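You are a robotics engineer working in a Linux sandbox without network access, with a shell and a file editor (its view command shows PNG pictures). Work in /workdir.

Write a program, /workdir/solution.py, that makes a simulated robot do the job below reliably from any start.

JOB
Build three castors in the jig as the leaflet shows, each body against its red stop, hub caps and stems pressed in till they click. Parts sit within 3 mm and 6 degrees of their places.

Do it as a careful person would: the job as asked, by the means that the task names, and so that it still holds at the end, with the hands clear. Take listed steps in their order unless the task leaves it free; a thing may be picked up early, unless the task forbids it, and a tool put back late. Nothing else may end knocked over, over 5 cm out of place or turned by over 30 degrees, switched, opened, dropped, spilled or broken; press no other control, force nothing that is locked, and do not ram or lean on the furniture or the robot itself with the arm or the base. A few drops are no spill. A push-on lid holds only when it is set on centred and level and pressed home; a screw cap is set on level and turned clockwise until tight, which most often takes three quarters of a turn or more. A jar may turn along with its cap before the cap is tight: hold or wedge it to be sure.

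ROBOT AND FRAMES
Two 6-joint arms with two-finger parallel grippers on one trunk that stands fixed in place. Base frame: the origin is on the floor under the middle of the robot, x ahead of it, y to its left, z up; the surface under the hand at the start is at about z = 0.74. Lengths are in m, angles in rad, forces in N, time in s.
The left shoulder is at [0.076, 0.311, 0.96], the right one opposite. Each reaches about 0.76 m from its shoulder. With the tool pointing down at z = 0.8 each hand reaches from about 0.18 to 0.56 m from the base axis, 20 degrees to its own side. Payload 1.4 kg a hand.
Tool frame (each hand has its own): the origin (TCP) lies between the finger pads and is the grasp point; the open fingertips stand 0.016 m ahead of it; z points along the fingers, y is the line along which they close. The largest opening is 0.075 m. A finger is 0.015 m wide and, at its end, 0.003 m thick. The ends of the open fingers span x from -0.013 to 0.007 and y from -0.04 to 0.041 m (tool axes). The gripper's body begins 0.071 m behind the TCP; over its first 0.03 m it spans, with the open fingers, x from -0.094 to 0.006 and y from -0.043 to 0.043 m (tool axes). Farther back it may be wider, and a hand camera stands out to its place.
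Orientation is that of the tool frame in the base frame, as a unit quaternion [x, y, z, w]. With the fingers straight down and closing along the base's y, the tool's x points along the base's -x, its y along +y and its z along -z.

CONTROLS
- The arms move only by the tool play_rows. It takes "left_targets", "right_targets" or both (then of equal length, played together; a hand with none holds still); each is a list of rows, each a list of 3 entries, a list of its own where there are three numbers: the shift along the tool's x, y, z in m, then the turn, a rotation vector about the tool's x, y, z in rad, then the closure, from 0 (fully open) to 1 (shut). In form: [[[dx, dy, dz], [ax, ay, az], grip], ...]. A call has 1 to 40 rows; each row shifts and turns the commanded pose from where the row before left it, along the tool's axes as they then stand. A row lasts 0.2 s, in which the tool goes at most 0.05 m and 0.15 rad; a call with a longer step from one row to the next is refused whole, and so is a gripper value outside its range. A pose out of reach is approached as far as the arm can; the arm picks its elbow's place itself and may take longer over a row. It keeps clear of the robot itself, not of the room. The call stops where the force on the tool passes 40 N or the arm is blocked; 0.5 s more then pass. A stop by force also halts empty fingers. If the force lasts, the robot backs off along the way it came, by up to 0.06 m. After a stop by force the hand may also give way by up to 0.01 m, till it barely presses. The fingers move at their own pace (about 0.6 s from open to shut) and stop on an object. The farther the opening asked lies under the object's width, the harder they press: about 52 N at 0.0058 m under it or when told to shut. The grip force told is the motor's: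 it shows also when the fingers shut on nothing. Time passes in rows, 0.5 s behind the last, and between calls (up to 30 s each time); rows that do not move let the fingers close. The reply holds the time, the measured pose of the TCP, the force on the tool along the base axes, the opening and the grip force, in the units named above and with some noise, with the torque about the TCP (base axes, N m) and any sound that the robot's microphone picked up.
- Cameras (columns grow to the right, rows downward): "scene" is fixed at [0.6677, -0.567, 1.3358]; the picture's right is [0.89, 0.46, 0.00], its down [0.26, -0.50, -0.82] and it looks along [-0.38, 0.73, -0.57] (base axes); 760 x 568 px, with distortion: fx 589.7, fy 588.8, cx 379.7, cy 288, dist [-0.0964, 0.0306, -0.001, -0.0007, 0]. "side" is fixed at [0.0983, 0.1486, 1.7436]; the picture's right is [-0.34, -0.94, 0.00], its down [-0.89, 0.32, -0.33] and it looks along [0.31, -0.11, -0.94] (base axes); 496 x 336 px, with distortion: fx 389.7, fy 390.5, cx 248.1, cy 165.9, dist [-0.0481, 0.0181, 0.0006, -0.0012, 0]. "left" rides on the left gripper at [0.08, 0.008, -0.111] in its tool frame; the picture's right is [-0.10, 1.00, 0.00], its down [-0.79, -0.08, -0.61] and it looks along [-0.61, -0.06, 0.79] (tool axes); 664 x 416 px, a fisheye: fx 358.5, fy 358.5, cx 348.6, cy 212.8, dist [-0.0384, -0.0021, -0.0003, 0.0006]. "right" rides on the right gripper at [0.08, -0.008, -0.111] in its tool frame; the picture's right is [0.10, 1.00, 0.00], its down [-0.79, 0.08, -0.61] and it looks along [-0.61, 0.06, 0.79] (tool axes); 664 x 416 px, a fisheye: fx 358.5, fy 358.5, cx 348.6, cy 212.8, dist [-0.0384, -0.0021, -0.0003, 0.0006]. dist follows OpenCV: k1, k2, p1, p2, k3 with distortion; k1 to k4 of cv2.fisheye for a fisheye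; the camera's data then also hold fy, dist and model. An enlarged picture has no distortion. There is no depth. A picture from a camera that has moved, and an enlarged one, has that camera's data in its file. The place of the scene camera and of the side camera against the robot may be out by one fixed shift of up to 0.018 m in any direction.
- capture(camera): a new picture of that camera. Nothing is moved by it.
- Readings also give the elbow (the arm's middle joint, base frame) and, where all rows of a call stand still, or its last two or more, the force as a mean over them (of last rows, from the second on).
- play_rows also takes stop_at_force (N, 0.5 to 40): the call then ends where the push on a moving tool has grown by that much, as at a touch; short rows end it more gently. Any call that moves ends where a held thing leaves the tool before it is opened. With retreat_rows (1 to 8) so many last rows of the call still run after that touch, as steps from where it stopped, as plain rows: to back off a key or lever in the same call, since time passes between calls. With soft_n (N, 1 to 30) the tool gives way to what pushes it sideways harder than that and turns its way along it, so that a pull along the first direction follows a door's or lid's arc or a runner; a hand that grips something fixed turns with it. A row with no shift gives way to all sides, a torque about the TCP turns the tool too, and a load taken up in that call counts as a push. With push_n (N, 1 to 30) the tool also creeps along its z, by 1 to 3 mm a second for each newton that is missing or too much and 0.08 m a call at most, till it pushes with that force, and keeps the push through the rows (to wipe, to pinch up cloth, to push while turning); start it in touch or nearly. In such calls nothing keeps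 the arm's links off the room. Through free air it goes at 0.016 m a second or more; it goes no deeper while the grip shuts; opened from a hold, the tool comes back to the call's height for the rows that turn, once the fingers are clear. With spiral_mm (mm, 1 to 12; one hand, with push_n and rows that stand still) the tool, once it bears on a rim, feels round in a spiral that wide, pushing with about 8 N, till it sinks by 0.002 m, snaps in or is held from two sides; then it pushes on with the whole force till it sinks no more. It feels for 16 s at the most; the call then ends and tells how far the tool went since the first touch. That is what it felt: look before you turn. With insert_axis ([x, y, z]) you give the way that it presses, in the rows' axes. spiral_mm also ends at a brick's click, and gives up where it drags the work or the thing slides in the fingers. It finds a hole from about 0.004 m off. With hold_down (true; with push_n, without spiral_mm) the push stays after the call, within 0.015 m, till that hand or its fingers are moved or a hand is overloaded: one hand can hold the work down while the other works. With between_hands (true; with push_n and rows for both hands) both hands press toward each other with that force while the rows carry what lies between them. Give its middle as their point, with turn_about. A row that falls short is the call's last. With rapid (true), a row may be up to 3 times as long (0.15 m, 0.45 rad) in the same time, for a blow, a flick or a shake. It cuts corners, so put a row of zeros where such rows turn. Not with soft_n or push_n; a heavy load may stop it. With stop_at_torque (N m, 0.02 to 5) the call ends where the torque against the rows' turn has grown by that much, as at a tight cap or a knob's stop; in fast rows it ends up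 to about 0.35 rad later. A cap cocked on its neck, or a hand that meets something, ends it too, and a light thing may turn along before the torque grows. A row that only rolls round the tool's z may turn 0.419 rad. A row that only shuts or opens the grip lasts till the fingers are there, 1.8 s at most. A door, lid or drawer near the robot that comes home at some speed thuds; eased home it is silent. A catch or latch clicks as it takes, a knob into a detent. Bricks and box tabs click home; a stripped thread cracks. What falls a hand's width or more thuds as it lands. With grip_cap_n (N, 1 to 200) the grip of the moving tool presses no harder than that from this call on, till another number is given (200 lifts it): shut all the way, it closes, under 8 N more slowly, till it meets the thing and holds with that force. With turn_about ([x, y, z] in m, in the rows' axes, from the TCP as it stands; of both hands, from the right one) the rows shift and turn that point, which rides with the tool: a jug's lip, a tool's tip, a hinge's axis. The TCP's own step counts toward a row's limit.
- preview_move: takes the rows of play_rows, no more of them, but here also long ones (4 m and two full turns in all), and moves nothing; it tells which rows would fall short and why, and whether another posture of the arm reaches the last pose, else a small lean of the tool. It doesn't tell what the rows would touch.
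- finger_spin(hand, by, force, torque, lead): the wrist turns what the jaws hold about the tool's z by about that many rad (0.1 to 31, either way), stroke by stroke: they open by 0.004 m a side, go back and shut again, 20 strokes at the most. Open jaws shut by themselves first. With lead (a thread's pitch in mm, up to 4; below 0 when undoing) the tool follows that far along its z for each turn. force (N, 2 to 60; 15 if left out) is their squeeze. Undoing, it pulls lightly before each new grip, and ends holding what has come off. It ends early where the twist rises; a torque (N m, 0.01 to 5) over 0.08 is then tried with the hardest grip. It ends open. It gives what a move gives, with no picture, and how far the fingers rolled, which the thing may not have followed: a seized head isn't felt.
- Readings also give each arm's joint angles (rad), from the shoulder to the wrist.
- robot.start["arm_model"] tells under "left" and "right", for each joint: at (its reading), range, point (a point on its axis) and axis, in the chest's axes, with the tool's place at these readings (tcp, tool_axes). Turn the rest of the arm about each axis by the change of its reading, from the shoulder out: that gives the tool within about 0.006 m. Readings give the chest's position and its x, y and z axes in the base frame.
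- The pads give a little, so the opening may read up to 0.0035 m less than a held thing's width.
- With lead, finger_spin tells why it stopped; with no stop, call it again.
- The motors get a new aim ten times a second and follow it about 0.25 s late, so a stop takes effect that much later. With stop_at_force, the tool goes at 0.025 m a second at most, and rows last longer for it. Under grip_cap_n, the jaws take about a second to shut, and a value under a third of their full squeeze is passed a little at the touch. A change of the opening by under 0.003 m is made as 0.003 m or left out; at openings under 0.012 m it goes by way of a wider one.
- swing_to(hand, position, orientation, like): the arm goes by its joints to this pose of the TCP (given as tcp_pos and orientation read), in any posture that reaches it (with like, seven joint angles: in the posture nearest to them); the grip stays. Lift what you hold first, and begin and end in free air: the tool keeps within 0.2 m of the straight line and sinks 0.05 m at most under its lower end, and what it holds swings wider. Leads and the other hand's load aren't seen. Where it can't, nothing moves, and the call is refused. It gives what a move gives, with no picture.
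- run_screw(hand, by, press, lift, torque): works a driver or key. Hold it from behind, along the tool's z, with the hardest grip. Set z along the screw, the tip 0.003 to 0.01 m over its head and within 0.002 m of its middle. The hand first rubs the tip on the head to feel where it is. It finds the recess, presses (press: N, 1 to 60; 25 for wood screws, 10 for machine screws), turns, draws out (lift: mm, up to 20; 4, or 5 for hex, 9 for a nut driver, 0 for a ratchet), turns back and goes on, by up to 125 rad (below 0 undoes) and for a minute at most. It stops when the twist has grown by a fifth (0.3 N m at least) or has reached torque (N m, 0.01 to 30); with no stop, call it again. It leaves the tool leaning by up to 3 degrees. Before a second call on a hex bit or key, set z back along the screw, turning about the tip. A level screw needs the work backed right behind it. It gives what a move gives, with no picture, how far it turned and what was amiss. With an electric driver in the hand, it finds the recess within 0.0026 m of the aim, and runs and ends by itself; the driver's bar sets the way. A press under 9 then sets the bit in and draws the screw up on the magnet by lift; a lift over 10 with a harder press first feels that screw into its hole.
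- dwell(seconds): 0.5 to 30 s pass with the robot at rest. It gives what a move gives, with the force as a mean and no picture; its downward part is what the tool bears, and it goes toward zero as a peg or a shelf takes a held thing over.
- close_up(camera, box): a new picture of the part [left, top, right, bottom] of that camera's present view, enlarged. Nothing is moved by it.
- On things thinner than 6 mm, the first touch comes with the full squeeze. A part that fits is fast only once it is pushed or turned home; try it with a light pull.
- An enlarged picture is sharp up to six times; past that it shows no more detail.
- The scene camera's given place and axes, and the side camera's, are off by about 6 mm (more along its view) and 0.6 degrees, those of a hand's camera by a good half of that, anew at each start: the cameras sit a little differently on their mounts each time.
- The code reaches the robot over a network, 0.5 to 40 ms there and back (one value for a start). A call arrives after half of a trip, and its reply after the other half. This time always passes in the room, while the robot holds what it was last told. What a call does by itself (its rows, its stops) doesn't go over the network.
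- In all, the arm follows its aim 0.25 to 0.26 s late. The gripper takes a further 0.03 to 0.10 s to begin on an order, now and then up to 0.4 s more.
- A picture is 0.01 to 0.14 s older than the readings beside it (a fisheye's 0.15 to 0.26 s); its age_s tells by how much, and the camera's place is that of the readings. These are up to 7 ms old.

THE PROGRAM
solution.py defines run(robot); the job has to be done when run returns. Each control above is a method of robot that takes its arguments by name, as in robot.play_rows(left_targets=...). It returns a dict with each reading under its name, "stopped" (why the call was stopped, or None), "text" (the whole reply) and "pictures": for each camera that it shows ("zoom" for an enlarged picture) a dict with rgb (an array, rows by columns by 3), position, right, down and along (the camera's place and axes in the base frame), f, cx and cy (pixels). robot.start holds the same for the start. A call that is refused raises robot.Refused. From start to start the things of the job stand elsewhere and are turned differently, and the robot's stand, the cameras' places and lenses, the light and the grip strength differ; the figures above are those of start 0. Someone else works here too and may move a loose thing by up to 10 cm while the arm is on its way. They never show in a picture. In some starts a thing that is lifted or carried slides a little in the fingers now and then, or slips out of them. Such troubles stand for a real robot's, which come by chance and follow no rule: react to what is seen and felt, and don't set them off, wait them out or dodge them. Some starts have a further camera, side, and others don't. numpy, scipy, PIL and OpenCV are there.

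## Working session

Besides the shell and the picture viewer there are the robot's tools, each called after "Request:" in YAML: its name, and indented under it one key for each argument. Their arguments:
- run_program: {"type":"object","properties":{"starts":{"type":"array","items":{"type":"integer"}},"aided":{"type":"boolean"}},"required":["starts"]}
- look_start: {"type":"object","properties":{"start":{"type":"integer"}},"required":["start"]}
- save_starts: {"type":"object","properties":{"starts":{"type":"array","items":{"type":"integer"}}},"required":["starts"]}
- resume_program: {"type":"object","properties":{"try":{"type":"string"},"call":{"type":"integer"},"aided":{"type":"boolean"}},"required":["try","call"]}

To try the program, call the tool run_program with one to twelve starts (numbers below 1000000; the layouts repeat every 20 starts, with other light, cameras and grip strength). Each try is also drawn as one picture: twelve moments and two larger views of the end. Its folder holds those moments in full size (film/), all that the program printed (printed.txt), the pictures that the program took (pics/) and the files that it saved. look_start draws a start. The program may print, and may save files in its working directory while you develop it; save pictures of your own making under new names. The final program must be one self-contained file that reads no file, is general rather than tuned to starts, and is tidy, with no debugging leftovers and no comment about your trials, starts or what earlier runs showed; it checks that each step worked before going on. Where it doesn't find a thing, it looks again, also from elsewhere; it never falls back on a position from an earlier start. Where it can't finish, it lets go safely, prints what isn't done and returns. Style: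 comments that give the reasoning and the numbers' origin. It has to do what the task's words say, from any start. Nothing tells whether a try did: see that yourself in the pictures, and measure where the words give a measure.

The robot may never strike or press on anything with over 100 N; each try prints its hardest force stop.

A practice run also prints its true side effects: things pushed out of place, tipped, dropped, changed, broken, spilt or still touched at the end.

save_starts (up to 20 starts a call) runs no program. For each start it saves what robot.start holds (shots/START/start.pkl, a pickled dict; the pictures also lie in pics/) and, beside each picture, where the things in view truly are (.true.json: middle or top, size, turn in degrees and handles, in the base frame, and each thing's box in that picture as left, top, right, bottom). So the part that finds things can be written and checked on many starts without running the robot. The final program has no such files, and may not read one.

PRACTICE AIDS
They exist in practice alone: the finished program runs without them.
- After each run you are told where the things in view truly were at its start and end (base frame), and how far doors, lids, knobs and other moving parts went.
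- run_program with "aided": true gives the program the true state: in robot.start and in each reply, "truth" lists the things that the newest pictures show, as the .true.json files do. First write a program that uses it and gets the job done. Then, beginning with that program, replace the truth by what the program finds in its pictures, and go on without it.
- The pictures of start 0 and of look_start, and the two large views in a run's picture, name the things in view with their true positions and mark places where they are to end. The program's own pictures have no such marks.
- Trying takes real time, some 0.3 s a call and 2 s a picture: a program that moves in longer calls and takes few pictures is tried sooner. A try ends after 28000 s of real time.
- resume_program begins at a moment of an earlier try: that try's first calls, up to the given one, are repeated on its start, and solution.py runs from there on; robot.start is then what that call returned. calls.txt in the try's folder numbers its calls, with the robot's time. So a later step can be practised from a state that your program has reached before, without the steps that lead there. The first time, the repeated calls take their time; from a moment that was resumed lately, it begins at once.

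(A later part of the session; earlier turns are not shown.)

```bash
cd /workdir && cat src/00_head.py src/10_shapes.py
```

```text
"""Builds three castors in the jig, in the order of the leaflet."""
import itertools
from collections import Counter, namedtuple
from contextlib import suppress

import cv2
import numpy as np
from scipy.spatial import ConvexHull
from scipy.spatial.transform import Rotation

MM = 0.001
DEG = np.pi / 180
EX, EY, EZ = np.eye(3)


# ---------------------------------------------------------------- rigid motions

def pose(R=np.eye(3), p=(0, 0, 0)):
    T = np.eye(4)
    T[:3, :3], T[:3, 3] = R, p
    return T


def shift(x, y, z):
    return pose(p=(x, y, z))


def moved(T, d):
    """T carried along by d, which is given in the frame that T is given in."""
    return pose(T[:3, :3], T[:3, 3] + d)


def inv(T):
    return pose(T[:3, :3].T, -T[:3, :3].T @ T[:3, 3])


def skew(v):
    return np.array([[0, -v[2], v[1]], [v[2], 0, -v[0]], [-v[1], v[0], 0]])


def rot(v):
    return cv2.Rodrigues(np.array(v, float))[0]


def rotvec(R):
    return Rotation.from_matrix(R).as_rotvec()


def nudge(x):
    """The motion that six small numbers (shift, turn) stand for."""
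    return pose(rot(x[3:]), x[:3])


def gap(A, B):
    """The six numbers with B = A @ nudge(...)."""
    D = inv(A) @ B
    return np.r_[D[:3, 3], rotvec(D[:3, :3])]


def adjoint(T):
    """Carries a nudge from T's own frame into the frame that T is given in."""
    R = T[:3, :3]
    return np.block([[R, skew(T[:3, 3]) @ R], [np.zeros((3, 3)), R]])


def apply(T, P):
    return np.asarray(P, float) @ T[:3, :3].T + T[:3, 3]


def unit(v):
    return v / (np.linalg.norm(v, axis=-1, keepdims=True) + 1e-12)


def norm(v):
    return float(np.linalg.norm(v))


def wrap(a):
    return (a + np.pi) % (2 * np.pi) - np.pi


def heading(v):
    return float(np.arctan2(v[1], v[0]))


def nearest_rotation(M):
    U, _, V = np.linalg.svd(M)
    return U @ V


def swing(a, b):
    """The shortest turn that takes direction a to direction b."""
    c = np.cross(a, b)
    return rot(unit(c) * np.arctan2(norm(c), np.dot(a, b)))


def flat(x, y, z, yaw=0.0):
    return pose(rot(EZ * yaw), (x, y, z))


def spread(shift_sd, turn_sd):
    """Root of a pose's covariance, from standard deviations along and about its axes."""
    return np.diag(np.r_[np.broadcast_to(shift_sd, 3), np.broadcast_to(turn_sd, 3)])


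# ---------------------------------------------------------------- shapes
# All sizes were measured in enlarged pictures of the hand's camera, scaled by the 50 mm wheel.

# What an edge is known by: weights on the step of log R, G, B from outside to inside, and the step
# that counts in full. Ratios of colours hardly change with shadow, exposure or colour cast.
ANY, BLUE, RED, DARK, GLOSSY, BRASS, LIGHT = range(7)
EDGE_WEIGHTS = np.array([[0, 0, 0], [-1, 0, 1], [1, -1, 0], [-1 / 3] * 3, [1, -1, 0], [1, 0, -1], [1 / 3] * 3])
EDGE_STEP = np.array([0.20, 0.35, 0.40, 0.30, 0.40, 0.35, 0.25])


class Solid:
    """A convex piece. It hides what is behind it, and the hands keep clear of it."""

    def __init__(self, corners, pitch=4 * MM):
        hull = ConvexHull(corners)
        self.planes = np.unique(np.round(hull.equations, 6), axis=0)
        self.corners = hull.points[hull.vertices]
        self.middle = (self.corners.min(0) + self.corners.max(0)) / 2
        self.radius = np.linalg.norm(self.corners - self.middle, axis=1).max()
        points = [self.corners]
        for i, others in enumerate(hull.neighbors):
            for k, j in enumerate(others):
                if j > i and hull.equations[i, :3] @ hull.equations[j, :3] < 0.999:
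                    a, b = hull.points[np.delete(hull.simplices[i], k)]
                    points.append(np.linspace(a, b, int(norm(b - a) / pitch) + 2)[1:-1])
        self.points = np.vstack(points)

    def distance(self, P):
        return (P @ self.planes[:, :3].T + self.planes[:, 3]).max(-1)

    def blocks(self, eye, P, margin):
        a = self.planes[:, :3] @ eye + self.planes[:, 3] - margin
        b = P @ self.planes[:, :3].T + self.planes[:, 3] - margin
        t = a / np.where(np.abs(a - b) < 1e-12, 1e-12, a - b)
        enter = np.where((a > 0) & (b <= 0), t, 0).max(1)
        leave = np.where((a <= 0) & (b > 0), t, 1).min(1)
        return (enter < leave) & ~((a > 0) & (b > 0)).any(1)


def drum(r, z0, z1, x=0.0, y=0.0):
    a = np.arange(16) * np.pi / 8
    return Solid(MM * np.array([(x + r * np.cos(t), y + r * np.sin(t), z) for t in a for z in (z0, z1)]))


def block(x0, x1, y0, y1, z0, z1, pitch=4 * MM):
    return Solid(MM * np.array(list(itertools.product((x0, x1), (y0, y1), (z0, z1))), float), pitch)


class Shape:
    """A thing as the cameras see it: sampled edges, each between two faces, and its solids.

    An edge is an outline where just one of its faces is turned to the eye and a crease where both
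    are. Each use is given as (kind of edge, coarsest picture that shows it in mm a pixel) or None.
    """

    def __init__(self, name, solids):
        self.name, self.solids = name, solids
        self.samples, self.limbs = np.zeros((0, 17)), []

    def add(self, P, along, face_a, face_b, outline, crease, group):
        uses = np.r_[outline or (0, 0), crease or (0, 0), group]
        columns = [np.broadcast_to(v, (len(P), 3)) for v in (P * MM, along, face_a, face_b)]
        self.samples = np.vstack([self.samples, np.hstack(columns + [np.tile(uses, (len(P), 1))])])

    def line(self, a, b, face_a, face_b, outline=None, crease=None, n=10, group=0):
        a, b = np.array(a, float), np.array(b, float)
        self.add(np.linspace(a, b, n + 2)[1:-1], unit(b - a), face_a, face_b, outline, crease, group)

    def circle(self, r, z, face_a, face_b, outline=None, crease=None, n=48, at=(0, 0), arc=(0, 360),
               frame=np.eye(4), group=0):
        """Faces are given as the (radial, axial) parts of their normals."""
        a = np.radians(arc[0] + (np.arange(n) + 0.5) / n * (arc[1] - arc[0]))
        out = np.c_[np.cos(a), np.sin(a), 0 * a]
        R = frame[:3, :3]
        faces = [unit(out * f[0] + EZ * f[1]) @ R.T for f in (face_a, face_b)]
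        self.add(apply(frame, out * r + [*at, z]), np.cross(EZ, out) @ R.T, *faces, outline, crease, group)

    def limb(self, r, z0, z1, kind, n=10, group=0):
        """The two sides of a cylinder about z, which wander with the eye."""
        self.limbs.append((r * MM, np.linspace(z0, z1, n) * MM, kind, group))

    def edges(self, eye, mm_per_pixel):
        """Points, tangents, outward directions, kinds and groups of the edges that face the eye."""
        S = self.samples
        P, along, A, B = S[:, :3], S[:, 3:6], S[:, 6:9], S[:, 9:12]
        view = unit(eye - P)
        fa, fb = (A * view).sum(1), (B * view).sum(1)
        outline = (fa * fb <= 0) & (S[:, 13] >= mm_per_pixel)
        # A crease beside a face seen edge-on runs into the next edge, so it needs some width.
        crease = (np.minimum(fa, fb) > 0.12) & (S[:, 15] >= mm_per_pixel)
        keep = outline | crease
        rows = [np.c_[P, along, np.where(outline[:, None], A + B, A - B),
                      np.where(outline, S[:, 12], S[:, 14]), S[:, 16]][keep]]
        for r, z, kind, group in self.limbs:
            if np.hypot(*eye[:2]) > 1.5 * r:
                for side in (-1, 1):
                    a = heading(eye) + side * np.arccos(r / np.hypot(*eye[:2]))
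                    out = np.array([np.cos(a), np.sin(a), 0])
                    rows.append(np.c_[out * r + np.outer(z, EZ), np.tile(np.r_[EZ, out, kind, group], (len(z), 1))])
        E = np.vstack(rows)
        for solid in self.solids:
            E = E[~solid.blocks(eye, E[:, :3], -0.7 * MM)]
        return E[:, :3], E[:, 3:6], E[:, 6:9], E[:, 9].astype(int), E[:, 10].astype(int)


UP, DOWN, OUT, IN, UP_OUT, DOWN_OUT, UP_IN = (0, 1), (0, -1), (1, 0), (-1, 0), (1, 1), (1, -1), (-1, 1)
ALWAYS = 9.0
PITCH = 90 * MM            # between nests, along the jig's y
PLATE = 10.2 * MM          # the jig's frame lies on the board, under the middle nest
BOARD = 8.5 * MM           # the board's top over the table's
NEST_FLOOR = PLATE + 2.8 * MM
AXLE_LENGTH, WHEEL_HEIGHT, BODY_HEIGHT, CAP_HEIGHT, STEM_LENGTH = 63.4 * MM, 17 * MM, 18 * MM, 12 * MM, 46 * MM
STEM_PIN = 20 * MM         # the plain end, up to the collar, goes into the body
COLLAR = 23.6 * MM         # from the stem's outer end to its collar, which stands 2.5 mm proud of the shank
STOP_BACK = 14.5 * MM
SOCKET = np.array([-40, -23, 9]) * MM
STEM_IN_BODY = pose(rot(EY * np.pi / 2), SOCKET + EX * (STEM_PIN - STEM_LENGTH))


def jig_shape():
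    top = PLATE / MM
    solids = [block(-50, 50, -144, 135, 0, top, 10 * MM)]
    for y in (-90, 0, 90):
        solids.append(block(2.5, 14.5, y - 39, y - 27, top, top + 35.5))
    s = Shape('jig', solids)
    # The nests' rings as full drums, and as walls in short pieces for looking at what stands inside.
    s.rings = [drum(30, top, top + 9.2, y=y) for y in (-90, 0, 90)]
    s.walls = [Solid(MM * np.array([(r * np.cos(t), y + r * np.sin(t), z) for r in (26, 30) for z in (top, top + 9.2)
                                    for t in (a, a + np.pi / 6)])) for a in np.arange(12) * np.pi / 6 for y in (-90, 0, 90)]
    for k, y in enumerate((-90, 0, 90)):
        ring = dict(at=(0, y), group=k)
        s.circle(29.94, top, OUT, DOWN, (BLUE, ALWAYS), **ring)
        s.circle(29.94, top + 9.2, UP, OUT, (BLUE, ALWAYS), (ANY, 0.25), **ring)
        s.circle(25.55, top + 8.3, UP_IN, IN, None, (ANY, 0.25), **ring)
        s.circle(10.57, top + 0.65, IN, DOWN, (BLUE, ALWAYS), n=24, **ring)
        # The stop's edges are rounded, which draws its outline in by 0.3 mm.
        corners = [(2.7, y - 38.9), (14.15, y - 38.9), (14.15, y - 27.1), (2.7, y - 27.1)]
        normals = [-EY, EX, EY, -EX]
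        for i, (a, b) in enumerate(zip(corners, corners[1:] + corners[:1])):
            s.line((*a, top + 35.3), (*b, top + 35.3), EZ, normals[i], (RED, ALWAYS), n=6, group=k)
            s.line((*a, top + 11), (*a, top + 35), normals[i], normals[i - 1], (RED, ALWAYS), n=10, group=k)
    return s


def wheel_shape():
    s = Shape('wheel', [drum(25, 1.8, 15.2), drum(23.2, 0, 17)])
    s.circle(21.15, 17, UP, IN, (LIGHT, ALWAYS), (LIGHT, ALWAYS), n=72)
    s.circle(23.2, 17, UP, UP_OUT, (ANY, ALWAYS), None)
    s.circle(25, 15.2, UP_OUT, OUT, (ANY, ALWAYS), (ANY, 0.3))
    s.circle(25, 1.8, OUT, DOWN_OUT, (ANY, ALWAYS))
    s.circle(23.2, 0, DOWN_OUT, DOWN, (ANY, 0.3))
    s.circle(9, 17.1, UP, OUT, (ANY, 0.3), None, n=24)
    s.circle(4.35, 15.9, UP_IN, IN, (LIGHT, 0.3), (LIGHT, 0.3), n=20)
    s.limb(25, 3, 14, ANY, 6)
    return s


def body_shape():
    """Origin in the bore on the underside; the socket looks along -x."""
    a, b = np.array([-26.1, -12.2]), np.array([2.0, -22.3])
    arc = [heading(p) % (2 * np.pi) + side * np.arccos(20 / norm(p)) for p, side in ((b, 1), (a, -1))]
    arc[0] -= 2 * np.pi
    tb, ta = [20 * np.array([np.cos(t), np.sin(t)]) for t in arc]
    rim = [20 * np.array([np.cos(t), np.sin(t)]) for t in np.linspace(*arc, 11)] + [a, b]
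    s = Shape('body', [Solid(MM * np.array([(*p, z) for p in rim for z in (0, 18)])), block(-40, 2, -34, -12, 0, 18)])
    s.circle(19.75, 18, UP, OUT, (DARK, ALWAYS), (ANY, 0.3), n=48, arc=np.degrees(arc))
    s.circle(19.92, 0.4, OUT, DOWN, (DARK, ALWAYS), (ANY, 0.3), n=48, arc=np.degrees(arc))
    chain = [ta, a, (-40, -12.2), (-40, -34), (2, -34), b, tb]
    normals = [unit(np.array([q[1] - p[1], p[0] - q[0], 0])) for p, q in zip(chain, chain[1:])]
    for p, q, face in zip(chain, chain[1:], normals):
        n = int(norm(np.subtract(q, p)) / 1.8)
        s.line((*p, 18) - 0.12 * face, (*q, 18) - 0.12 * face, EZ, face, (DARK, ALWAYS), (ANY, 0.3), n)
        s.line((*p, 0.25), (*q, 0.25), face, -EZ, (DARK, ALWAYS), (ANY, 0.3), n)
    for i in (2, 3, 4):
        corner = np.array(chain[i]) - 0.3 * (normals[i] + normals[i - 1])[:2]
        s.line((*corner, 0), (*corner, 18), normals[i], normals[i - 1], (DARK, ALWAYS), n=8)
    for z, face in ((18, UP), (0, DOWN)):
        s.circle(4.66, z, face, IN, (LIGHT, 0.7), (LIGHT, 0.3), n=24)
    s.circle(5.2, -0.3, UP, IN, (ANY, 0.3), (ANY, 0.3), n=72, frame=pose(rot(-EY * np.pi / 2), SOCKET / MM), group=1)
    return s


def axle_shape():
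    """Origin under the head, z towards the tip."""
    s = Shape('axle', [drum(10, 0, 2.6), drum(4, 0, 63.4)])
    s.circle(9.3, 0, DOWN_OUT, DOWN, (ANY, 0.3), (ANY, 0.2), n=32, group=1)
    s.circle(10, 0.6, OUT, DOWN_OUT, (ANY, ALWAYS), (ANY, 0.2), n=32, group=1)
    s.circle(9.95, 2.6, UP, OUT, (ANY, ALWAYS), (ANY, 0.3), n=32, group=1)
    s.circle(4, 61.8, UP_OUT, OUT, (ANY, ALWAYS), (ANY, 0.3), n=16, group=2)
    s.circle(2.5, 63.4, UP, UP_OUT, (ANY, ALWAYS), (ANY, 0.3), n=16, group=2)
    s.limb(4, 5, 60, ANY, 24)
    return s


def cap_shape():
    s = Shape('cap', [drum(11, 0, 8.5), drum(9.5, 8, 11)])
    s.circle(10.95, 0.3, OUT, DOWN, (GLOSSY, ALWAYS))
    s.circle(10.97, 8.1, (1, 0.4), OUT, (GLOSSY, ALWAYS), None)
    s.circle(9.5, 11, UP, (1, 0.4), (GLOSSY, ALWAYS), (ANY, 0.15))
    s.limb(10.92, 1, 7.5, GLOSSY, 6)
    return s


def stem_shape():
    """Origin at the end with the brass ring, z towards the plain end."""
    s = Shape('stem', [drum(5.5, 0.5, 24), drum(8, 23.6, 26), drum(5, 26, 45.5)])
    s.circle(4.5, 0, DOWN_OUT, DOWN, (ANY, ALWAYS), (ANY, 0.3), n=20)
    s.circle(5.52, 1, OUT, DOWN_OUT, (ANY, ALWAYS), (ANY, 0.3), n=20)
    s.circle(5.55, 5.05, (1, -0.01), (1, 0.01), None, (BRASS, ALWAYS), n=24, group=1)
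    s.circle(5.55, 8.1, (1, 0.01), (1, -0.01), None, (BRASS, ALWAYS), n=24, group=1)
    s.circle(8, 23.6, OUT, DOWN, (ANY, ALWAYS), (ANY, 0.3), n=32)
    s.circle(8, 25.7, UP, OUT, (ANY, ALWAYS), (ANY, 0.3), n=32)
    s.circle(4.95, 44.6, UP_OUT, OUT, (ANY, ALWAYS), None, n=20, group=2)
    s.circle(3.5, 46, UP, UP_OUT, (ANY, ALWAYS), None, n=20, group=2)
    s.limb(5.53, 2, 22, ANY, 12)
    s.limb(5.02, 28, 44, ANY, 10, group=2)
    return s


JIG, WHEEL, BODY, AXLE, CAP, STEM = jig_shape(), wheel_shape(), body_shape(), axle_shape(), cap_shape(), stem_shape()


# A finger's cross-sections in the tool frame: z, x of its back, y of its pad and of its outside (mm).
FINGER = [(16, -6, 0, 2.0), (-13, -32.5, 0.4, 7.5), (-41, -60, 1.8, 18.5), (-50, -96, 2, 21), (-71, -96, 2.5, 25)]
FINGER_FRONT = 6
PADS = EZ * 12 * MM        # the middle of the pads
WIDEST = 75 * MM


def finger_solids(side):
    rings = [[(x, side * y, z) for x in (FINGER_FRONT, back) for y in (pad, outside)] for z, back, pad, outside in FINGER]
    return [Solid(MM * np.vstack(rings[i:j]), pitch * MM) for i, j, pitch in ((0, 2, 2), (1, 3, 4), (2, 5, 6))]


FINGERS = {side: finger_solids(side) for side in (-1, 1)}
# The slide, the wrist, the camera's boom and the camera (either hand's).
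PALM = [block(-96, 8, -43, 43, -93, -71, 8 * MM), block(-125, -13, -33, 33, -250, -93, 15 * MM),
        block(-15, 80, -14, 14, -130, -116, 8 * MM), block(70, 110, -22, 22, -142, -103, 8 * MM)]


def hand_solids(opening):
    """(solid, pose in the tool frame) for the whole hand."""
    return ([(s, shift(0, side * opening / 2, 0)) for side in (-1, 1) for s in FINGERS[side]]
            + [(s, np.eye(4)) for s in PALM])


def open_fingers_shape():
    """The outline of the wide open fingers, by which the camera's true place on the hand is found."""
    s = Shape('fingers', [])
    outline = [((5.7, 2.3, 14), (5.7, 6.9, -12), (1, 0, 0), (-0.5, 1, 0.2), 16),
               ((5.7, 8.3, -16), (5.7, 17.4, -38), (1, 0, 0), (-0.5, 1, 0.4), 12),
               ((5, 0.45, 15.8), (-5, 0.25, 15.8), (0, -1, 0), (0, 0, 1), 10),
               ((-7, 0, 14.5), (-28, 0.7, -8), (0, -1, 0), (-1, 0, 1), 20)]
    for side in (-1, 1):
        at, flip = EY * side * WIDEST / 2 / MM, np.array([1, side, 1])
        for a, b, face_a, face_b, n in outline:
            s.line(at + flip * a, at + flip * b, flip * face_a, flip * face_b, (DARK, ALWAYS), n=n, group=side)
    return s


OPEN_FINGERS = open_fingers_shape()
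```

```bash
cd /workdir && cat src/20_vision.py src/25_search.py
```

```text
# ---------------------------------------------------------------- pictures

class Picture:
    def __init__(self, data):
        self.rgb = np.asarray(data['rgb'], np.float32)
        self.height, self.width = self.rgb.shape[:2]
        self.read_pose = pose(nearest_rotation(np.column_stack([data[k] for k in ('right', 'down', 'along')])),
                              data['position'])
        self.f = np.array([data['f'], data.get('fy', data['f'])])
        self.centre = np.array([data['cx'], data['cy']])
        self.model, self.k = data.get('model'), data.get('dist')
        # Steel mirrors what it lies on and may stand out by a mere 5 %. Enlarged, surfaces are
        # smooth enough for such a step to count, as far as the picture's grain allows.
        log = cv2.GaussianBlur(np.log(self.rgb[::4] + 10), (5, 1), 1.2)
        grain = np.median(np.abs(log[:, 4:] - log[:, :-4]).max(2))
        self.faint = EDGE_STEP[ANY] if self.model else np.clip(6 * grain, 0.07, EDGE_STEP[ANY])

    def project(self, P):
        """Pixels of points given in the camera's frame (right, down, along)."""
        x, y, z, k = P[..., 0], P[..., 1], P[..., 2], self.k
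        if self.model == 'fisheye':
            r = np.hypot(x, y) + 1e-12
            t = np.minimum(np.arctan2(r, z), 1.6)
            s = t * (1 + t**2 * (k[0] + t**2 * (k[1] + t**2 * (k[2] + t**2 * k[3])))) / r
            x, y = x * s, y * s
        else:
            x, y = x / np.maximum(z, MM), y / np.maximum(z, MM)
            if self.model == 'radial':
                r2 = x * x + y * y
                s = 1 + r2 * (k[0] + r2 * (k[1] + r2 * k[4]))
                x, y = (x * s + 2 * k[2] * x * y + k[3] * (r2 + 2 * x * x),
                        y * s + k[2] * (r2 + 2 * y * y) + 2 * k[3] * x * y)
        return np.stack([x, y], -1) * self.f + self.centre

    def rays(self, pixels):
        m = (np.asarray(pixels, float) - self.centre) / self.f
        guess = m.copy()
        for _ in range(10):
            if self.model == 'fisheye':
                t = np.linalg.norm(guess, axis=-1, keepdims=True)
                ray = np.concatenate([unit(guess) * np.sin(t), np.cos(t)], -1)
            else:
                ray = np.concatenate([guess, np.ones_like(guess[..., :1])], -1)
            guess += m - (self.project(ray) - self.centre) / self.f
        return unit(ray)

    def shows(self, P, border=4):
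        u = self.project(P)
        inside = ((u >= border) & (u < [self.width - border, self.height - border])).all(-1)
        # The fisheye's image circle ends about 61 degrees off its axis.
        return inside & (unit(P)[..., 2] > np.cos(60 * DEG))

    def sample(self, pixels):
        grid = np.ascontiguousarray(pixels, np.float32)
        return cv2.remap(self.rgb, grid, None, cv2.INTER_LINEAR, borderMode=cv2.BORDER_REPLICATE)


def hidden(P, cover, margin=0.7 * MM):
    """Which points (camera frame) lie behind any of the (solid, pose in the camera frame) pairs."""
    out = np.zeros(len(P), bool)
    rays, depth = unit(P), np.linalg.norm(P, axis=1)
    for solid, T in cover:
        c, reach = apply(T, solid.middle), solid.radius + margin
        along = rays @ c
        near = ~out & (c @ c - along**2 < reach**2) & (along - reach < depth) & (along + reach > 0)
        if near.any():
            back = inv(T)
            out[near] = solid.blocks(back[:3, 3], apply(back, P[near]), margin)
    return out


def visible_edges(picture, shape, T, cover, border=4):
    """The shape's edges in this picture: points, pixels, outward normals in the picture, kinds, groups."""
    eye = inv(T)[:3, 3]
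    P, along, out, kind, group = shape.edges(eye, norm(eye) / picture.f[0] / MM)
    C = apply(T, P)
    keep = picture.shows(C, border)
    keep[keep] = ~hidden(C[keep], cover)
    P, C, along, out = P[keep], C[keep], along[keep] @ T[:3, :3].T, out[keep] @ T[:3, :3].T
    u = picture.project(C)
    tangent = unit(picture.project(C + 0.1 * MM * along) - u)
    normal = tangent[:, ::-1] * [-1, 1]
    normal *= np.where(((picture.project(C + 0.1 * MM * out) - u) * normal).sum(1) < 0, -1, 1)[:, None]
    return P, u, normal, kind[keep], group[keep]


def edge_candidates(picture, u, normal, kind, reach):
    """For each sample the few best colour steps along its normal: their offsets and merits (0 to 1)."""
    s = np.arange(-np.ceil(reach) - 3, np.ceil(reach) + 3.1, 0.5)
    line = u[:, None] + s[:, None] * normal[:, None]
    tangent = (normal[:, ::-1] * [-1, 1])[:, None]
    colour = sum(picture.sample(line + k * tangent) for k in (-1.2, 0, 1.2)) / 3
    colour = cv2.GaussianBlur(colour, (9, 1), 1.2)
    # The place is taken from the plain slope, since that of the logarithm leans to the dark side.
    slope = np.linalg.norm(np.gradient(colour, axis=1), axis=2)
    log = np.log(colour + 10)
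    step = np.roll(log, 4, 1) - np.roll(log, -4, 1)
    # Seen at a grazing angle, glossy red mirrors the room and turns grey; so in close-ups any step counts a bit.
    plain = ((kind == ANY) + 0.5 * (kind == GLOSSY) * (picture.model is None)) / picture.faint
    merit = np.maximum(plain[:, None] * np.abs(step).max(2),
                       np.einsum('nkc,nc->nk', step, EDGE_WEIGHTS[kind] / EDGE_STEP[kind, None]))
    before, after = np.roll(slope, 1, 1), np.roll(slope, -1, 1)
    peak = (slope >= before) & (slope > after) & (np.abs(s) <= reach)
    merit = np.where(peak, np.maximum(merit - 0.2, 0), 0)
    offset = s + 0.25 * (before - after) / np.minimum(before - 2 * slope + after, -1e-6)
    best = np.argsort(-merit, axis=1)[:, :5]
    return np.take_along_axis(offset, best, 1), np.tanh(1.5 * np.take_along_axis(merit, best, 1))


class Fit:
    """A shape's pose in the camera's frame, fitted to the edges in pictures taken from one place.

    T is the pose, cov its covariance (own frame), count the number of edge samples that should
    show and share the part of them that is borne out by the pictures.
    """

    def __init__(self, pictures, shape, guess, root, cover=()):
        self.pictures, self.shape, self.guess, self.root, self.cover = pictures, shape, guess, root, cover
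        self.T, self.cov, self.count, self.share = guess, root @ root.T, 0, 0.0
        self.borne, self.groups = np.zeros(0), np.zeros(0, int)
        z = np.zeros(root.shape[1])
        doubt = np.eye(len(z))
        for stage in range(5):
            found = self.search(z, doubt, 2.5)
            if found is None:
                return
            J, offset, merit, blur = found
            starts = [(z, max(blur / 4, 1.0))]
            if blur > 2.5:
                # The pose is unsure by more than the edges lie apart: set out from the best of many tries.
                tries = np.random.default_rng(stage).normal(size=(300, len(z))) @ doubt.T * 1.2
                width = max(blur / 3, 1.5)
                few = slice(None, None, max(1, len(J) // 150))
                agreed = self.agreement(offset[few] - (tries @ J[few].T)[..., None], merit[few], width).sum(1)
                starts += [(z + tries[i], width) for i in np.argsort(-agreed)[:5]]
            results = [self.settle(J, offset + (J @ z)[:, None], merit, z0, width, max(0.6, blur / 8))
                       for z0, width in starts]
            _, new, information = max(results, key=lambda r: r[0])
            step = np.abs(J @ (new - z)).max()
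            z, doubt = new, doubt * min(0.4, 1.0 / blur if step < 4 else 0.4)
            if blur < 2.5 and step < 0.7:
                break
        found = self.search(z, doubt * 0, 2.5)
        if found is not None:
            self.T, self.cov = guess @ nudge(root @ z), root @ np.linalg.inv(information) @ root.T
            # The same without the guess, for what the pictures tell by themselves.
            self.own_cov = root @ np.linalg.inv(information - 0.999 * np.eye(len(z))) @ root.T
            self.borne = self.agreement(found[1], found[2], 1.0)
            self.count, self.share = len(self.borne), float(self.borne.mean())

    def __bool__(self):
        """Whether the thing is there: where it is not, grain and shadows bear out a third of its edges at most."""
        return self.count >= 20 and self.share > 0.42

    @staticmethod
    def agreement(residual, merit, width):
        return (merit * np.exp(-0.5 * (residual / width)**2)).max(-1)

    def search(self, z, doubt, least):
        T = self.guess @ nudge(self.root @ z)
        parts, groups, blur = [], [], 0.0
        for picture in self.pictures:
            P, u, normal, kind, group = visible_edges(picture, self.shape, T, self.cover)
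            if len(P) < 4:
                continue
            J = np.column_stack([((picture.project(apply(T @ nudge(e), P)) - u) * normal).sum(1)
                                 for e in np.eye(6) * 1e-5]) / 1e-5 @ self.root
            sd = np.percentile(np.linalg.norm(J @ doubt, axis=1), 80)
            parts.append((J, *edge_candidates(picture, u, normal, kind, min(least + 2.5 * sd, 45))))
            groups.append(group)
            blur = max(blur, min(sd, 18))
        if sum(map(len, groups)) < 12:
            return None
        self.groups = np.concatenate(groups)
        return (*[np.vstack(p) for p in zip(*parts)], blur)

    def settle(self, J, offset, merit, z, width, final):
        """Least squares in which each sample leans to its nearest good candidate, ever more narrowly."""
        # Neighbouring samples err alike, so all of them together count as 60 free ones at most.
        worth = min(1.0, 60 / len(J))
        for w in np.r_[np.geomspace(max(width, final), final, 6), final, final]:
            residual = offset - (J @ z)[:, None]
            lean = merit * np.exp(-0.5 * (residual / (1.5 * w))**2)
            lean /= lean.sum(1, keepdims=True) + 0.15
            scale = worth / min(w, 1.5)**2
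            information = scale * (J.T * lean.sum(1)) @ J + np.eye(len(z))
            z = z + np.linalg.solve(information, scale * J.T @ (lean * residual).sum(1) - z)
        score = worth * self.agreement(offset - (J @ z)[:, None], merit, 1.5 * final).sum() - 0.25 * z @ z
        return score, z, information



def clearness(*fits):
    """How well these fits bear a thing out, as a whole and in its least clear feature."""
    fits = [fit for fit in fits if fit.count >= 20]
    if not fits:
        return 0.0
    borne, groups = np.concatenate([fit.borne for fit in fits]), np.concatenate([fit.groups for fit in fits])
    return float(min([borne.mean()] + [1.6 * borne[groups == g].mean() for g in set(groups) if (groups == g).sum() > 7]))


# ---------------------------------------------------------------- searching

TABLE_Z = 0.74    # in the base frame, as the task gives it; only the first search leans on it


def ground_grid(x0, x1, y0, y1, step, z):
    x, y = np.meshgrid(np.arange(x0, x1, step), np.arange(y0, y1, step))
    return np.stack([x, y, np.full_like(x, z)], -1)


def peaks(score, count, apart):
    """Index pairs of the highest spots of a map, at least so many cells apart."""
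    score, out = score.copy(), []
    for _ in range(count):
        i, j = np.unravel_index(np.argmax(score), score.shape)
        out.append((i, j))
        score[max(i - apart, 0):i + apart + 1, max(j - apart, 0):j + apart + 1] = -np.inf
    return out


def find_jig(picture, camera, cover=()):
    """The best Fit of the jig anywhere in a picture whose camera is roughly at this base frame pose."""
    step = 3 * MM
    grid = ground_grid(0.1, 0.9, -0.55, 0.65, step, TABLE_Z + BOARD + PLATE + 6 * MM)
    P = apply(inv(camera), grid)
    colour = np.log(picture.sample(picture.project(P)) + 10)
    blue = np.clip(colour[..., 2] - colour[..., 0], 0, 1) * picture.shows(P)
    r = np.hypot(*np.mgrid[-14:15, -14:15]) * step / MM

    def mean(low, high):
        band = ((r >= low) & (r < high)).astype(np.float32)
        return cv2.filter2D(blue.astype(np.float32), -1, band / band.sum())

    # A nest is a blue ring, round a bare middle, on a bare plate; a blue floor has neither.
    ring = cv2.dilate(np.clip(mean(13, 28) - 0.75 * mean(33, 42) - 0.25 * mean(0, 8), 0, None), np.ones((3, 3)))
    yaws = np.arange(-90, 90, 4) * DEG
    rows = []
    for yaw in yaws:
        d = np.array([-np.sin(yaw), np.cos(yaw)]) * PITCH / step
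        rows.append(sum(np.sqrt(cv2.warpAffine(ring, np.c_[np.eye(2), k * d], ring.shape[::-1])) for k in (-1, 0, 1)))
    rows = np.array(rows)
    fits = []
    for i, j in peaks(rows.max(0), 3, 12):
        for about in (0, np.pi):
            guess = inv(camera) @ flat(*grid[i, j, :2], TABLE_Z + BOARD, yaws[rows[:, i, j].argmax()] + about)
            depth = np.r_[unit(inv(guess)[:3, 3]) * 15 * MM, 0, 0, 0]
            fits.append(Fit([picture], JIG, guess, np.c_[spread(3 * MM, 2.5 * DEG), depth], cover))
    return max(fits, key=lambda f: f.share**2 * f.count)
```

```bash
cd /workdir && cat src/30_arm.py
```

```text
# ---------------------------------------------------------------- arms

JOINTS = [0, 1, 3, 4, 5, 6]                    # of the seven that are read, the third is a dummy
STRAIGHT = np.array([0, 0, 0, 0, np.pi / 2, 0])
FINGERS_DOWN = np.diag([-1.0, 1.0, -1.0])
ROW_UNITS = np.repeat([0.1 * MM, 0.01 * DEG], 3)
STIFFNESS = np.array([80, 80, 80, 10, 10, 10])  # N m/rad: motor torque over lag, pressing on the board
# Rad by which friction keeps a sliding joint short of its aim (give or take 3 mrad): when it is idle,
# and more for each N m that it bears.
FRICTION = np.array([3.7, 2.2, 2, 3.2, 3.8, 4.5]) * 1e-3
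RUBBING = np.array([0, 1.12, 0.95, 3.5, 3.5, 0]) * 1e-3
DROOP = 0.022                                   # the share of the arm's weight that its motors do not allow for
FLEX = np.array([1.5, 1.5, 1.5, 9, 12, 12]) * 1e-3   # rad/(N m) that a link gives behind its motor
PLAY = np.array([2.5, 0.7, 0.7, 1.2, 1.5, 1.0]) * 1e-3   # rad of backlash and such that no model tells
# The robot halts a hand that nears the slab under its shoulders. The slab's front and top in the chest's
# frame, and the balls (tool frame, radius) that have to keep off it, were mapped with preview_move.
SLAB_FRONT, SLAB_TOP, PEDESTAL = 0.16, -0.12, 0.05
BULK = np.array([(80, 0, -111, 32), *[(x, y, z, r) for x, z, r in ((0, 16, 18), (-20, -71, 38), (-96, -71, 38))
                                      for y in (-42, 42)]]) * MM
SLAB = block(-100, SLAB_FRONT / MM + 4, -400, 400, -200, SLAB_TOP / MM + 4, 20 * MM)


class Trouble(Exception):
    """A step did not go as it should have."""


class Stopped(Trouble):
    """The robot ended a move early."""


class Hopeless(Trouble):
    """Another try would not help."""


class Linkage:
    """An arm as its readings describe it, in the chest's frame: a turret, three parallel joints, a wrist."""

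    def __init__(self, model):
        at, point, axis, ends = (np.array(model[k], float)[JOINTS] for k in ('at', 'point', 'axis', 'range'))
        tool = nearest_rotation(np.transpose(model['tool_axes']))
        self.foot = np.r_[point[0, :2], point[1, 2]]
        self.inset = norm(point[1] - self.foot)
        self.upper, self.fore = norm(point[2] - point[1]), norm(point[3] - point[2])
        side = np.cross(EZ, unit((point[3] - self.foot) * [1, 1, 0]))
        link = rot(side * at[1:4].sum()) @ EZ
        self.sign = np.sign([axis[0, 2], *(axis[1:4] @ side), axis[4] @ np.cross(link, side), -axis[5] @ tool[:, 2]])
        forearm = point[3] - point[2]
        self.crook = np.arctan2(forearm @ np.cross(side, EZ), forearm[2]) - at[1] - at[2]
        self.link = (point[4] - point[3]) @ link
        self.offset = tool.T @ (model['tcp'] - point[3] - self.link * link)
        self.low, self.high = np.sort((ends - STRAIGHT[:, None]) * self.sign[:, None]).T

    def angles(self, read):
        return self.sign * (np.array(read)[JOINTS] - STRAIGHT)

    def forward(self, a):
        """The tool's pose, and the axis of each joint and a point on it."""
        turret = rot(EZ * a[0])
        slopes = np.cumsum(a[1:4]) + [0, self.crook, 0]
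        steps = (np.outer(np.sin(slopes), turret[:, 0]) + np.outer(np.cos(slopes), EZ)) * np.c_[[self.upper, self.fore, self.link]]
        points = np.cumsum(np.vstack([self.foot, self.inset * turret[:, 0], steps, np.zeros(3)]), 0)
        pitched = turret @ rot(EY * (slopes[2] - np.pi))
        leaned = pitched @ rot(EX * a[4])
        R = leaned @ rot(EZ * a[5]) @ FINGERS_DOWN
        axes = np.array([EZ, *[turret[:, 1]] * 3, pitched[:, 0], leaned[:, 2]])
        return pose(R, points[5] + R @ self.offset), axes, points

    def inverse(self, T):
        """The angles that put the tool there, with the elbow up; None beyond the arm's length."""
        centre = T[:3, 3] - T[:3, :3] @ self.offset - self.foot
        turret = heading(centre)
        M = rot(-EZ * turret) @ T[:3, :3] @ FINGERS_DOWN
        slope = np.pi + np.arctan2(M[0, 2], M[2, 2])
        out = np.hypot(*centre[:2]) - self.inset - self.link * np.sin(slope)
        up = centre[2] - self.link * np.cos(slope)
        c = (out**2 + up**2 - self.upper**2 - self.fore**2) / (2 * self.upper * self.fore)
        if abs(c) > 0.999:
            return None
        bend = np.arccos(c)
        shoulder = np.arctan2(out, up) - np.arctan2(self.fore * np.sin(bend), self.upper + self.fore * c)
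        elbow = bend - self.crook
        return np.array([turret, shoulder, elbow, slope - shoulder - elbow,
                         -np.arcsin(np.clip(M[1, 2], -1, 1)), np.arctan2(M[1, 0], M[1, 1])])

    def drawn_in(self, outward):
        """The angles with the hand ahead of its shoulder, turned outward by so much, about as high as at the start."""
        turret = rot(EZ * np.sign(self.foot[1]) * outward)
        return self.inverse(pose(turret @ FINGERS_DOWN, self.foot + turret @ (0.27, 0, 0.02)))

    def bend(self, a):
        return a[2] + self.crook

    def room(self, a):
        """How far the nearest joint is from its end; the stretched elbow counts as an end."""
        return min((a - self.low).min(), (self.high - a).min(), self.bend(a) - 0.25)

    def off_body(self, a):
        """How far the hand is from where the robot would halt it."""
        P = apply(self.forward(a)[0], BULK[:, :3])
        slab = np.linalg.norm(np.maximum(P[:, ::2] - [SLAB_FRONT, SLAB_TOP], 0), axis=1)
        pedestal = np.linalg.norm(P[:, :2] - self.foot[:2], axis=1) - PEDESTAL
        return (np.minimum(slab, pedestal) - BULK[:, 3]).min()

    def weight(self, a):
        """Gravity's torque on each joint, from rough masses; the calibration takes up their errors."""
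        T, axes, p = self.forward(a)
        centres = np.array([(p[1] + p[2]) / 2, (p[2] + p[3]) / 2, p[4], p[5], apply(T, (-0.04, 0, -0.09))])
        masses = np.array([1.3, 1.0, 0.45, 0.4, 0.7])
        beyond = np.triu(np.ones((6, 5)), -1) * masses
        arms = beyond @ centres - beyond.sum(1)[:, None] * p
        return (np.cross(arms, -9.81 * EZ) * axes).sum(1)


class Calibration:
    """Where the hand truly is in the jig's frame, learnt from every picture that shows the jig.

    The unknowns are the chest's pose (6), the zero of each joint (6), how much more each link sags
    than usual (6) and the camera's place on the hand (6).
    """

    def __init__(self, linkage, chest, mount):
        self.linkage, self.chest_guess, self.mount_guess = linkage, chest, mount
        self.prior = np.diag(np.r_[0.03, 0.03, 0.015, 0.003, 0.003, 0.08, 0.015, 0.025, 0.025, 0.04, 0.04, 0.06,
                                   FLEX * 0.5, [3 * MM] * 3, [0.3 * DEG] * 3]**2)
        self.sightings = []
        self.adopt(np.zeros(24), self.prior)

    def adopt(self, x, cov):
        self.x, self.cov = x, cov
        self.chest, self.mount = self.chest_guess @ nudge(x[:6]), self.mount_guess @ nudge(x[18:])

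    def set_mount(self, mount, cov):
        self.mount_guess, self.prior[18:, 18:] = mount, cov
        self.adopt(np.r_[self.x[:18], np.zeros(6)], self.prior)

    def error(self, weight):
        return self.x[6:12] + (FLEX + self.x[12:18]) * weight

    def frames(self, a, weight=None):
        """The tool's pose, and each joint's twist (shift of the jig's origin, turn) as a column."""
        T, axes, points = self.linkage.forward(a + self.error(self.linkage.weight(a) if weight is None else weight))
        axes = axes @ self.chest[:3, :3].T
        return self.chest @ T, np.hstack([np.cross(apply(self.chest, points), axes), axes]).T

    def solve(self, T):
        a = self.linkage.inverse(inv(self.chest) @ T)
        return None if a is None else a - self.error(self.linkage.weight(a - self.x[6:12]))

    def linear(self, a, weight):
        T, twists = self.frames(a, weight)
        camera = T @ self.mount
        H = np.hstack([adjoint(self.chest), twists, twists * weight, adjoint(camera)])
        return camera, H, (twists * PLAY**2) @ twists.T

    def camera(self, a):
        """The camera's pose at these readings, and its covariance as a twist of the jig's frame."""
        camera, H, play = self.linear(a, self.linkage.weight(a))
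        return camera, H @ self.cov @ H.T + play

    def learn(self, a, camera, cov):
        self.sightings.append((a, self.linkage.weight(a), camera, cov))
        for _ in range(4 if len(self.sightings) < 8 else 1):
            information = np.linalg.inv(self.prior)
            pull = -information @ self.x
            for a, weight, seen, cov in self.sightings:
                expected, H, play = self.linear(a, weight)
                miss = gap(np.eye(4), seen @ inv(expected))
                W = np.linalg.inv(cov + play)
                if len(self.sightings) > 4:
                    W /= 1 + miss @ W @ miss / 30    # a wild sighting counts for little
                information, pull = information + H.T @ W @ H, pull + H.T @ W @ miss
            cov = np.linalg.inv(information)
            self.adopt(self.x + cov @ pull, cov)


class Arm:
    """Moves one arm by aims for its joints, since friction, stiffness and sag are all a matter of joints."""

    def __init__(self, robot, side):
        self.robot, self.side, self.clicks = robot, side, 0
        self.linkage = Linkage(robot.start['arm_model'][side])
        self.chest = pose(nearest_rotation(np.transpose(robot.start['chest axes'])), robot.start['chest position'])
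        self.habit = np.zeros((2, 6))    # how each joint's lag has lately differed from the usual, sliding down and up
        self.read(robot.start)
        self.lose_step()
        self.lens = Picture(robot.start['pictures'][side])
        self.calibration = Calibration(self.linkage, self.chest, inv(self.read_pose) @ self.lens.read_pose)
        self.drift = np.eye(4)       # what the last picture showed beyond the calibration
        self.closure, self.squeeze = 0.0, 200
        self.held, self.grip, self.grasp = None, None, None    # the part, the grip on it, its pose in the tool's frame
        self.clearness = 1.0         # how well the held part showed last

    def call(self, control, **arguments):
        try:
            reply = getattr(self.robot, control)(**arguments)
        except self.robot.Refused as refusal:
            self.in_step = False
            raise Trouble(f'{control} was refused: {refusal}') from None
        self.clicks += sum(line.startswith('heard') and ('snap' in line or 'click' in line) for line in reply['text'].splitlines())
        return reply

    def read(self, reply):
        self.reply = reply
        self.opening = reply[self.side + '_opening']
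        self.read_pose = pose(Rotation.from_quat(reply[self.side + '_orientation']).as_matrix(), reply[self.side + '_tcp_pos'])
        # The angles are rounded to 1 mrad, the TCP to 0.1 mm: it gives the long links another digit.
        a = self.linkage.angles(reply[self.side + '_joint angles'])
        T, axes, points = self.linkage.forward(a)
        J = np.cross(axes, T[:3, 3] - points).T
        miss = apply(inv(self.chest), self.read_pose[:3, 3]) - T[:3, 3]
        self.angles = a + J.T @ np.linalg.solve(J @ J.T + 0.02 * np.eye(3), miss)

    def tool(self, a=None):
        return self.drift @ self.calibration.frames(self.angles if a is None else a)[0]

    def solve(self, T, room=0.03):
        a = self.calibration.solve(inv(self.drift) @ T)
        return a if a is not None and self.linkage.room(a) > room else None

    def levers(self, point):
        """How a point of the hand moves, and how the hand turns, for each joint."""
        twists = self.calibration.frames(self.angles)[1]
        return np.vstack([twists[:3] - skew(point) @ twists[3:], twists[3:]])

    def lose_step(self):
        self.habit *= 0
        self.aim, self.in_step = self.angles + self.bias, False
        self.command = self.linkage.forward(self.aim)[0]

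    def get_in_step(self):
        """Rows are relative to a commanded pose that no reading tells; swing_to sets it outright."""
        if self.in_step:
            return
        self.habit *= 0
        aim = self.angles + self.bias
        T = self.chest @ self.linkage.forward(aim)[0]
        T[:3, 3] = T[:3, 3].round(4)
        try:
            self.read(self.call('swing_to', hand=self.side, position=T[:3, 3].tolist(),
                                orientation=Rotation.from_matrix(T[:3, :3]).as_quat().tolist(),
                                like=self.reply[self.side + '_joint angles']))
        except Trouble:
            return     # it is refused close to the robot's body; rows that are a little off lead away from there
        self.aim, self.command, self.in_step = aim, inv(self.chest) @ T, True

    def play(self, aims, opening=None, rest=1):
        """One row for each aim, then rows of rest."""
        aims = list(aims) + [aims[-1] if len(aims) else self.aim] * rest
        if opening is not None:
            self.closure = float(np.clip(1 - opening / WIDEST, 0, 1))
        rows = []
        for aim in aims:
            start = self.command
            step = gap(start, self.linkage.forward(aim)[0])
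            parts = int(max(norm(step[:3]) / 0.047, norm(step[3:]) / 0.145)) + 1
            for k in range(1, parts + 1):
                # The robot rounds a row to 0.1 mm and 0.01 degrees; what is rounded off goes into the next one.
                row = (gap(self.command, start @ nudge(step * k / parts)) / ROW_UNITS).round() * ROW_UNITS * (aim is not self.aim)
                self.command = self.command @ nudge(row)
                rows.append([*row.reshape(2, 3).tolist(), self.closure])
            self.aim = aim
        self.aim = self.aim.copy()
        for first in range(0, len(rows), 40):
            self.read(self.call('play_rows', **{self.side + '_targets': rows[first:first + 40]}, grip_cap_n=self.squeeze))
            # A row that falls short is no stop, but it leaves the commanded pose unknown all the same.
            reason = self.reply['stopped'] or next((key for key in self.reply if 'out of reach' in key), None)
            if reason:
                self.lose_step()
                raise Stopped(reason)

    def band(self, a):
        """How far the aim is ahead of each joint while it slides down and while it slides up."""
        weight = self.linkage.weight(a)
        return np.sort(np.outer((-1, 1), FRICTION + RUBBING * np.abs(weight)) - DROOP * weight / STIFFNESS + self.habit, 0)

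    @property
    def bias(self):
        return self.band(self.angles).mean(0)

    def follow(self, path, pace=30 * MM, free=True, opening=None):
        """Goes through these angles at up to `pace` a row, each aim ahead of its joint by the friction."""
        path = np.array([self.angles, *path])
        # A joint's turn is counted as the way it takes the tool; the wrist's somewhat more, for the turn itself.
        way = np.r_[0, np.cumsum(np.abs(np.diff(path, axis=0) * [0.5, 0.45, 0.4, 0.3, 0.3, 0.25]).max(1) + 1e-9)]
        rows = int(way[-1] / pace * 1.5) + 2
        marks = way[-1] * (1 - np.cos(np.linspace(0, np.pi, rows + 1))) / 2
        points = np.column_stack([np.interp(marks, way, column) for column in path.T])
        lag, aims, slid = self.bias, [], np.zeros(6)
        for before, point in zip(points, points[1:]):
            low, high = self.band(point)
            lag = np.clip(lag + (point - before) / 3e-3 * (high - low), low, high)
            slid = np.where(slid * (point - before) < 0, 0, slid) + point - before
            aims.append(point + lag)
        self.play(aims, opening)
        if free:
            # Friction differs from arm to arm, so each joint that slid tells it anew:
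            # slowly within the usual scatter, quickly beyond it.
            short = points[-1] - self.angles
            lesson = 0.6 * np.clip(short, -0.02, 0.02) - 0.45 * np.clip(short, -0.006, 0.006)
            self.habit = np.clip(self.habit + np.array([slid < -0.003, slid > 0.003]) * lesson, -0.012, 0.012)
            self.in_step &= np.abs(short).max() < 0.03
            note('landed', short * 1e3) if np.abs(short).max() > 0.012 else None  # DEV

    def line(self, start, end):
        """The angles along a straight line of the tool."""
        step = gap(start, end)
        count = int(max(norm(step[:3]) / 0.01, norm(step[3:]) / 0.05)) + 1
        path = [self.solve(start @ nudge(step * k / count), 0.0) for k in range(1, count + 1)]
        if any(a is None for a in path):
            raise Trouble('the way leads out of reach')
        return path

    def glide(self, T, pace=10 * MM, free=True):
        self.follow(self.line(self.tool(), T), pace, free)

    def rise(self, height, pace=8 * MM):
        """The first part of the way is as upright as the arm's reach allows, to get clear of things."""
        clear, top = (self.tool(self.raised(self.angles, h)) for h in (height / 3, height))
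        self.follow(self.line(self.tool(), clear) + self.line(clear, top), pace)

    def raised(self, a, height):
        """The angles with the hand that much higher, drawn in towards the shoulder if need be."""
        T = moved(self.tool(a), EZ * height)
        inward = unit((apply(self.calibration.chest, self.linkage.foot) - T[:3, 3]) * [1, 1, 0])
        for back in np.arange(0, 0.15, 0.01):
            b = self.solve(moved(T, inward * back))
            if b is not None:
                return b
        return a

    def steer(self, point, *steps):
        """The angles that shift a point of the hand by each of these short steps, with the last two
        joints left alone: asked for a mere few mrad, they would stick and then jump by a millimetre."""
        links = np.array([[1, 0, 0], [0, 1, 0], [0, 0, 1], [0, -1, -1], [0, 0, 0], [0, 0, 0]])
        J = self.levers(point)[:3] @ links
        return [self.angles + links @ np.linalg.solve(J, step) for step in steps]

    def relax(self):
        """Takes any load off the hand, so that it stays where it is when the fingers let go."""
        self.play(np.linspace(self.aim, self.angles + self.bias, 3)[1:], rest=0)

    def set_opening(self, opening, relaxed=True):
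        """The fingers' motor shakes the arm, and joints that are still being pulled along would creep on."""
        self.play([self.angles + self.bias if relaxed else self.aim] * 3, opening, rest=0)

    def pushing(self, point, force):
        """How far beyond their place the joints are to be aimed to push with this force at this point.

        The wrist is so soft (0.2 N/mm sideways) that a push by a shifted tool pose would twist the work."""
        return (self.levers(point)[:3].T @ force) * (1 / STIFFNESS + FLEX)

    def give(self, point, force):
        """How much farther than it is the point is read while it pushes with this force."""
        J = self.levers(point)[:3]
        return J @ (J.T @ force * FLEX)

    def load(self, point):
        """The force that the hand exerts at this point, from the joints' lag; friction blurs it by 2 N."""
        lag, blur = self.aim - self.angles - self.bias, np.ptp(self.band(self.angles), axis=0) + 1e-3
        return np.linalg.lstsq(self.levers(point)[:3].T / (STIFFNESS * blur)[:, None], lag / blur, rcond=None)[0]
```

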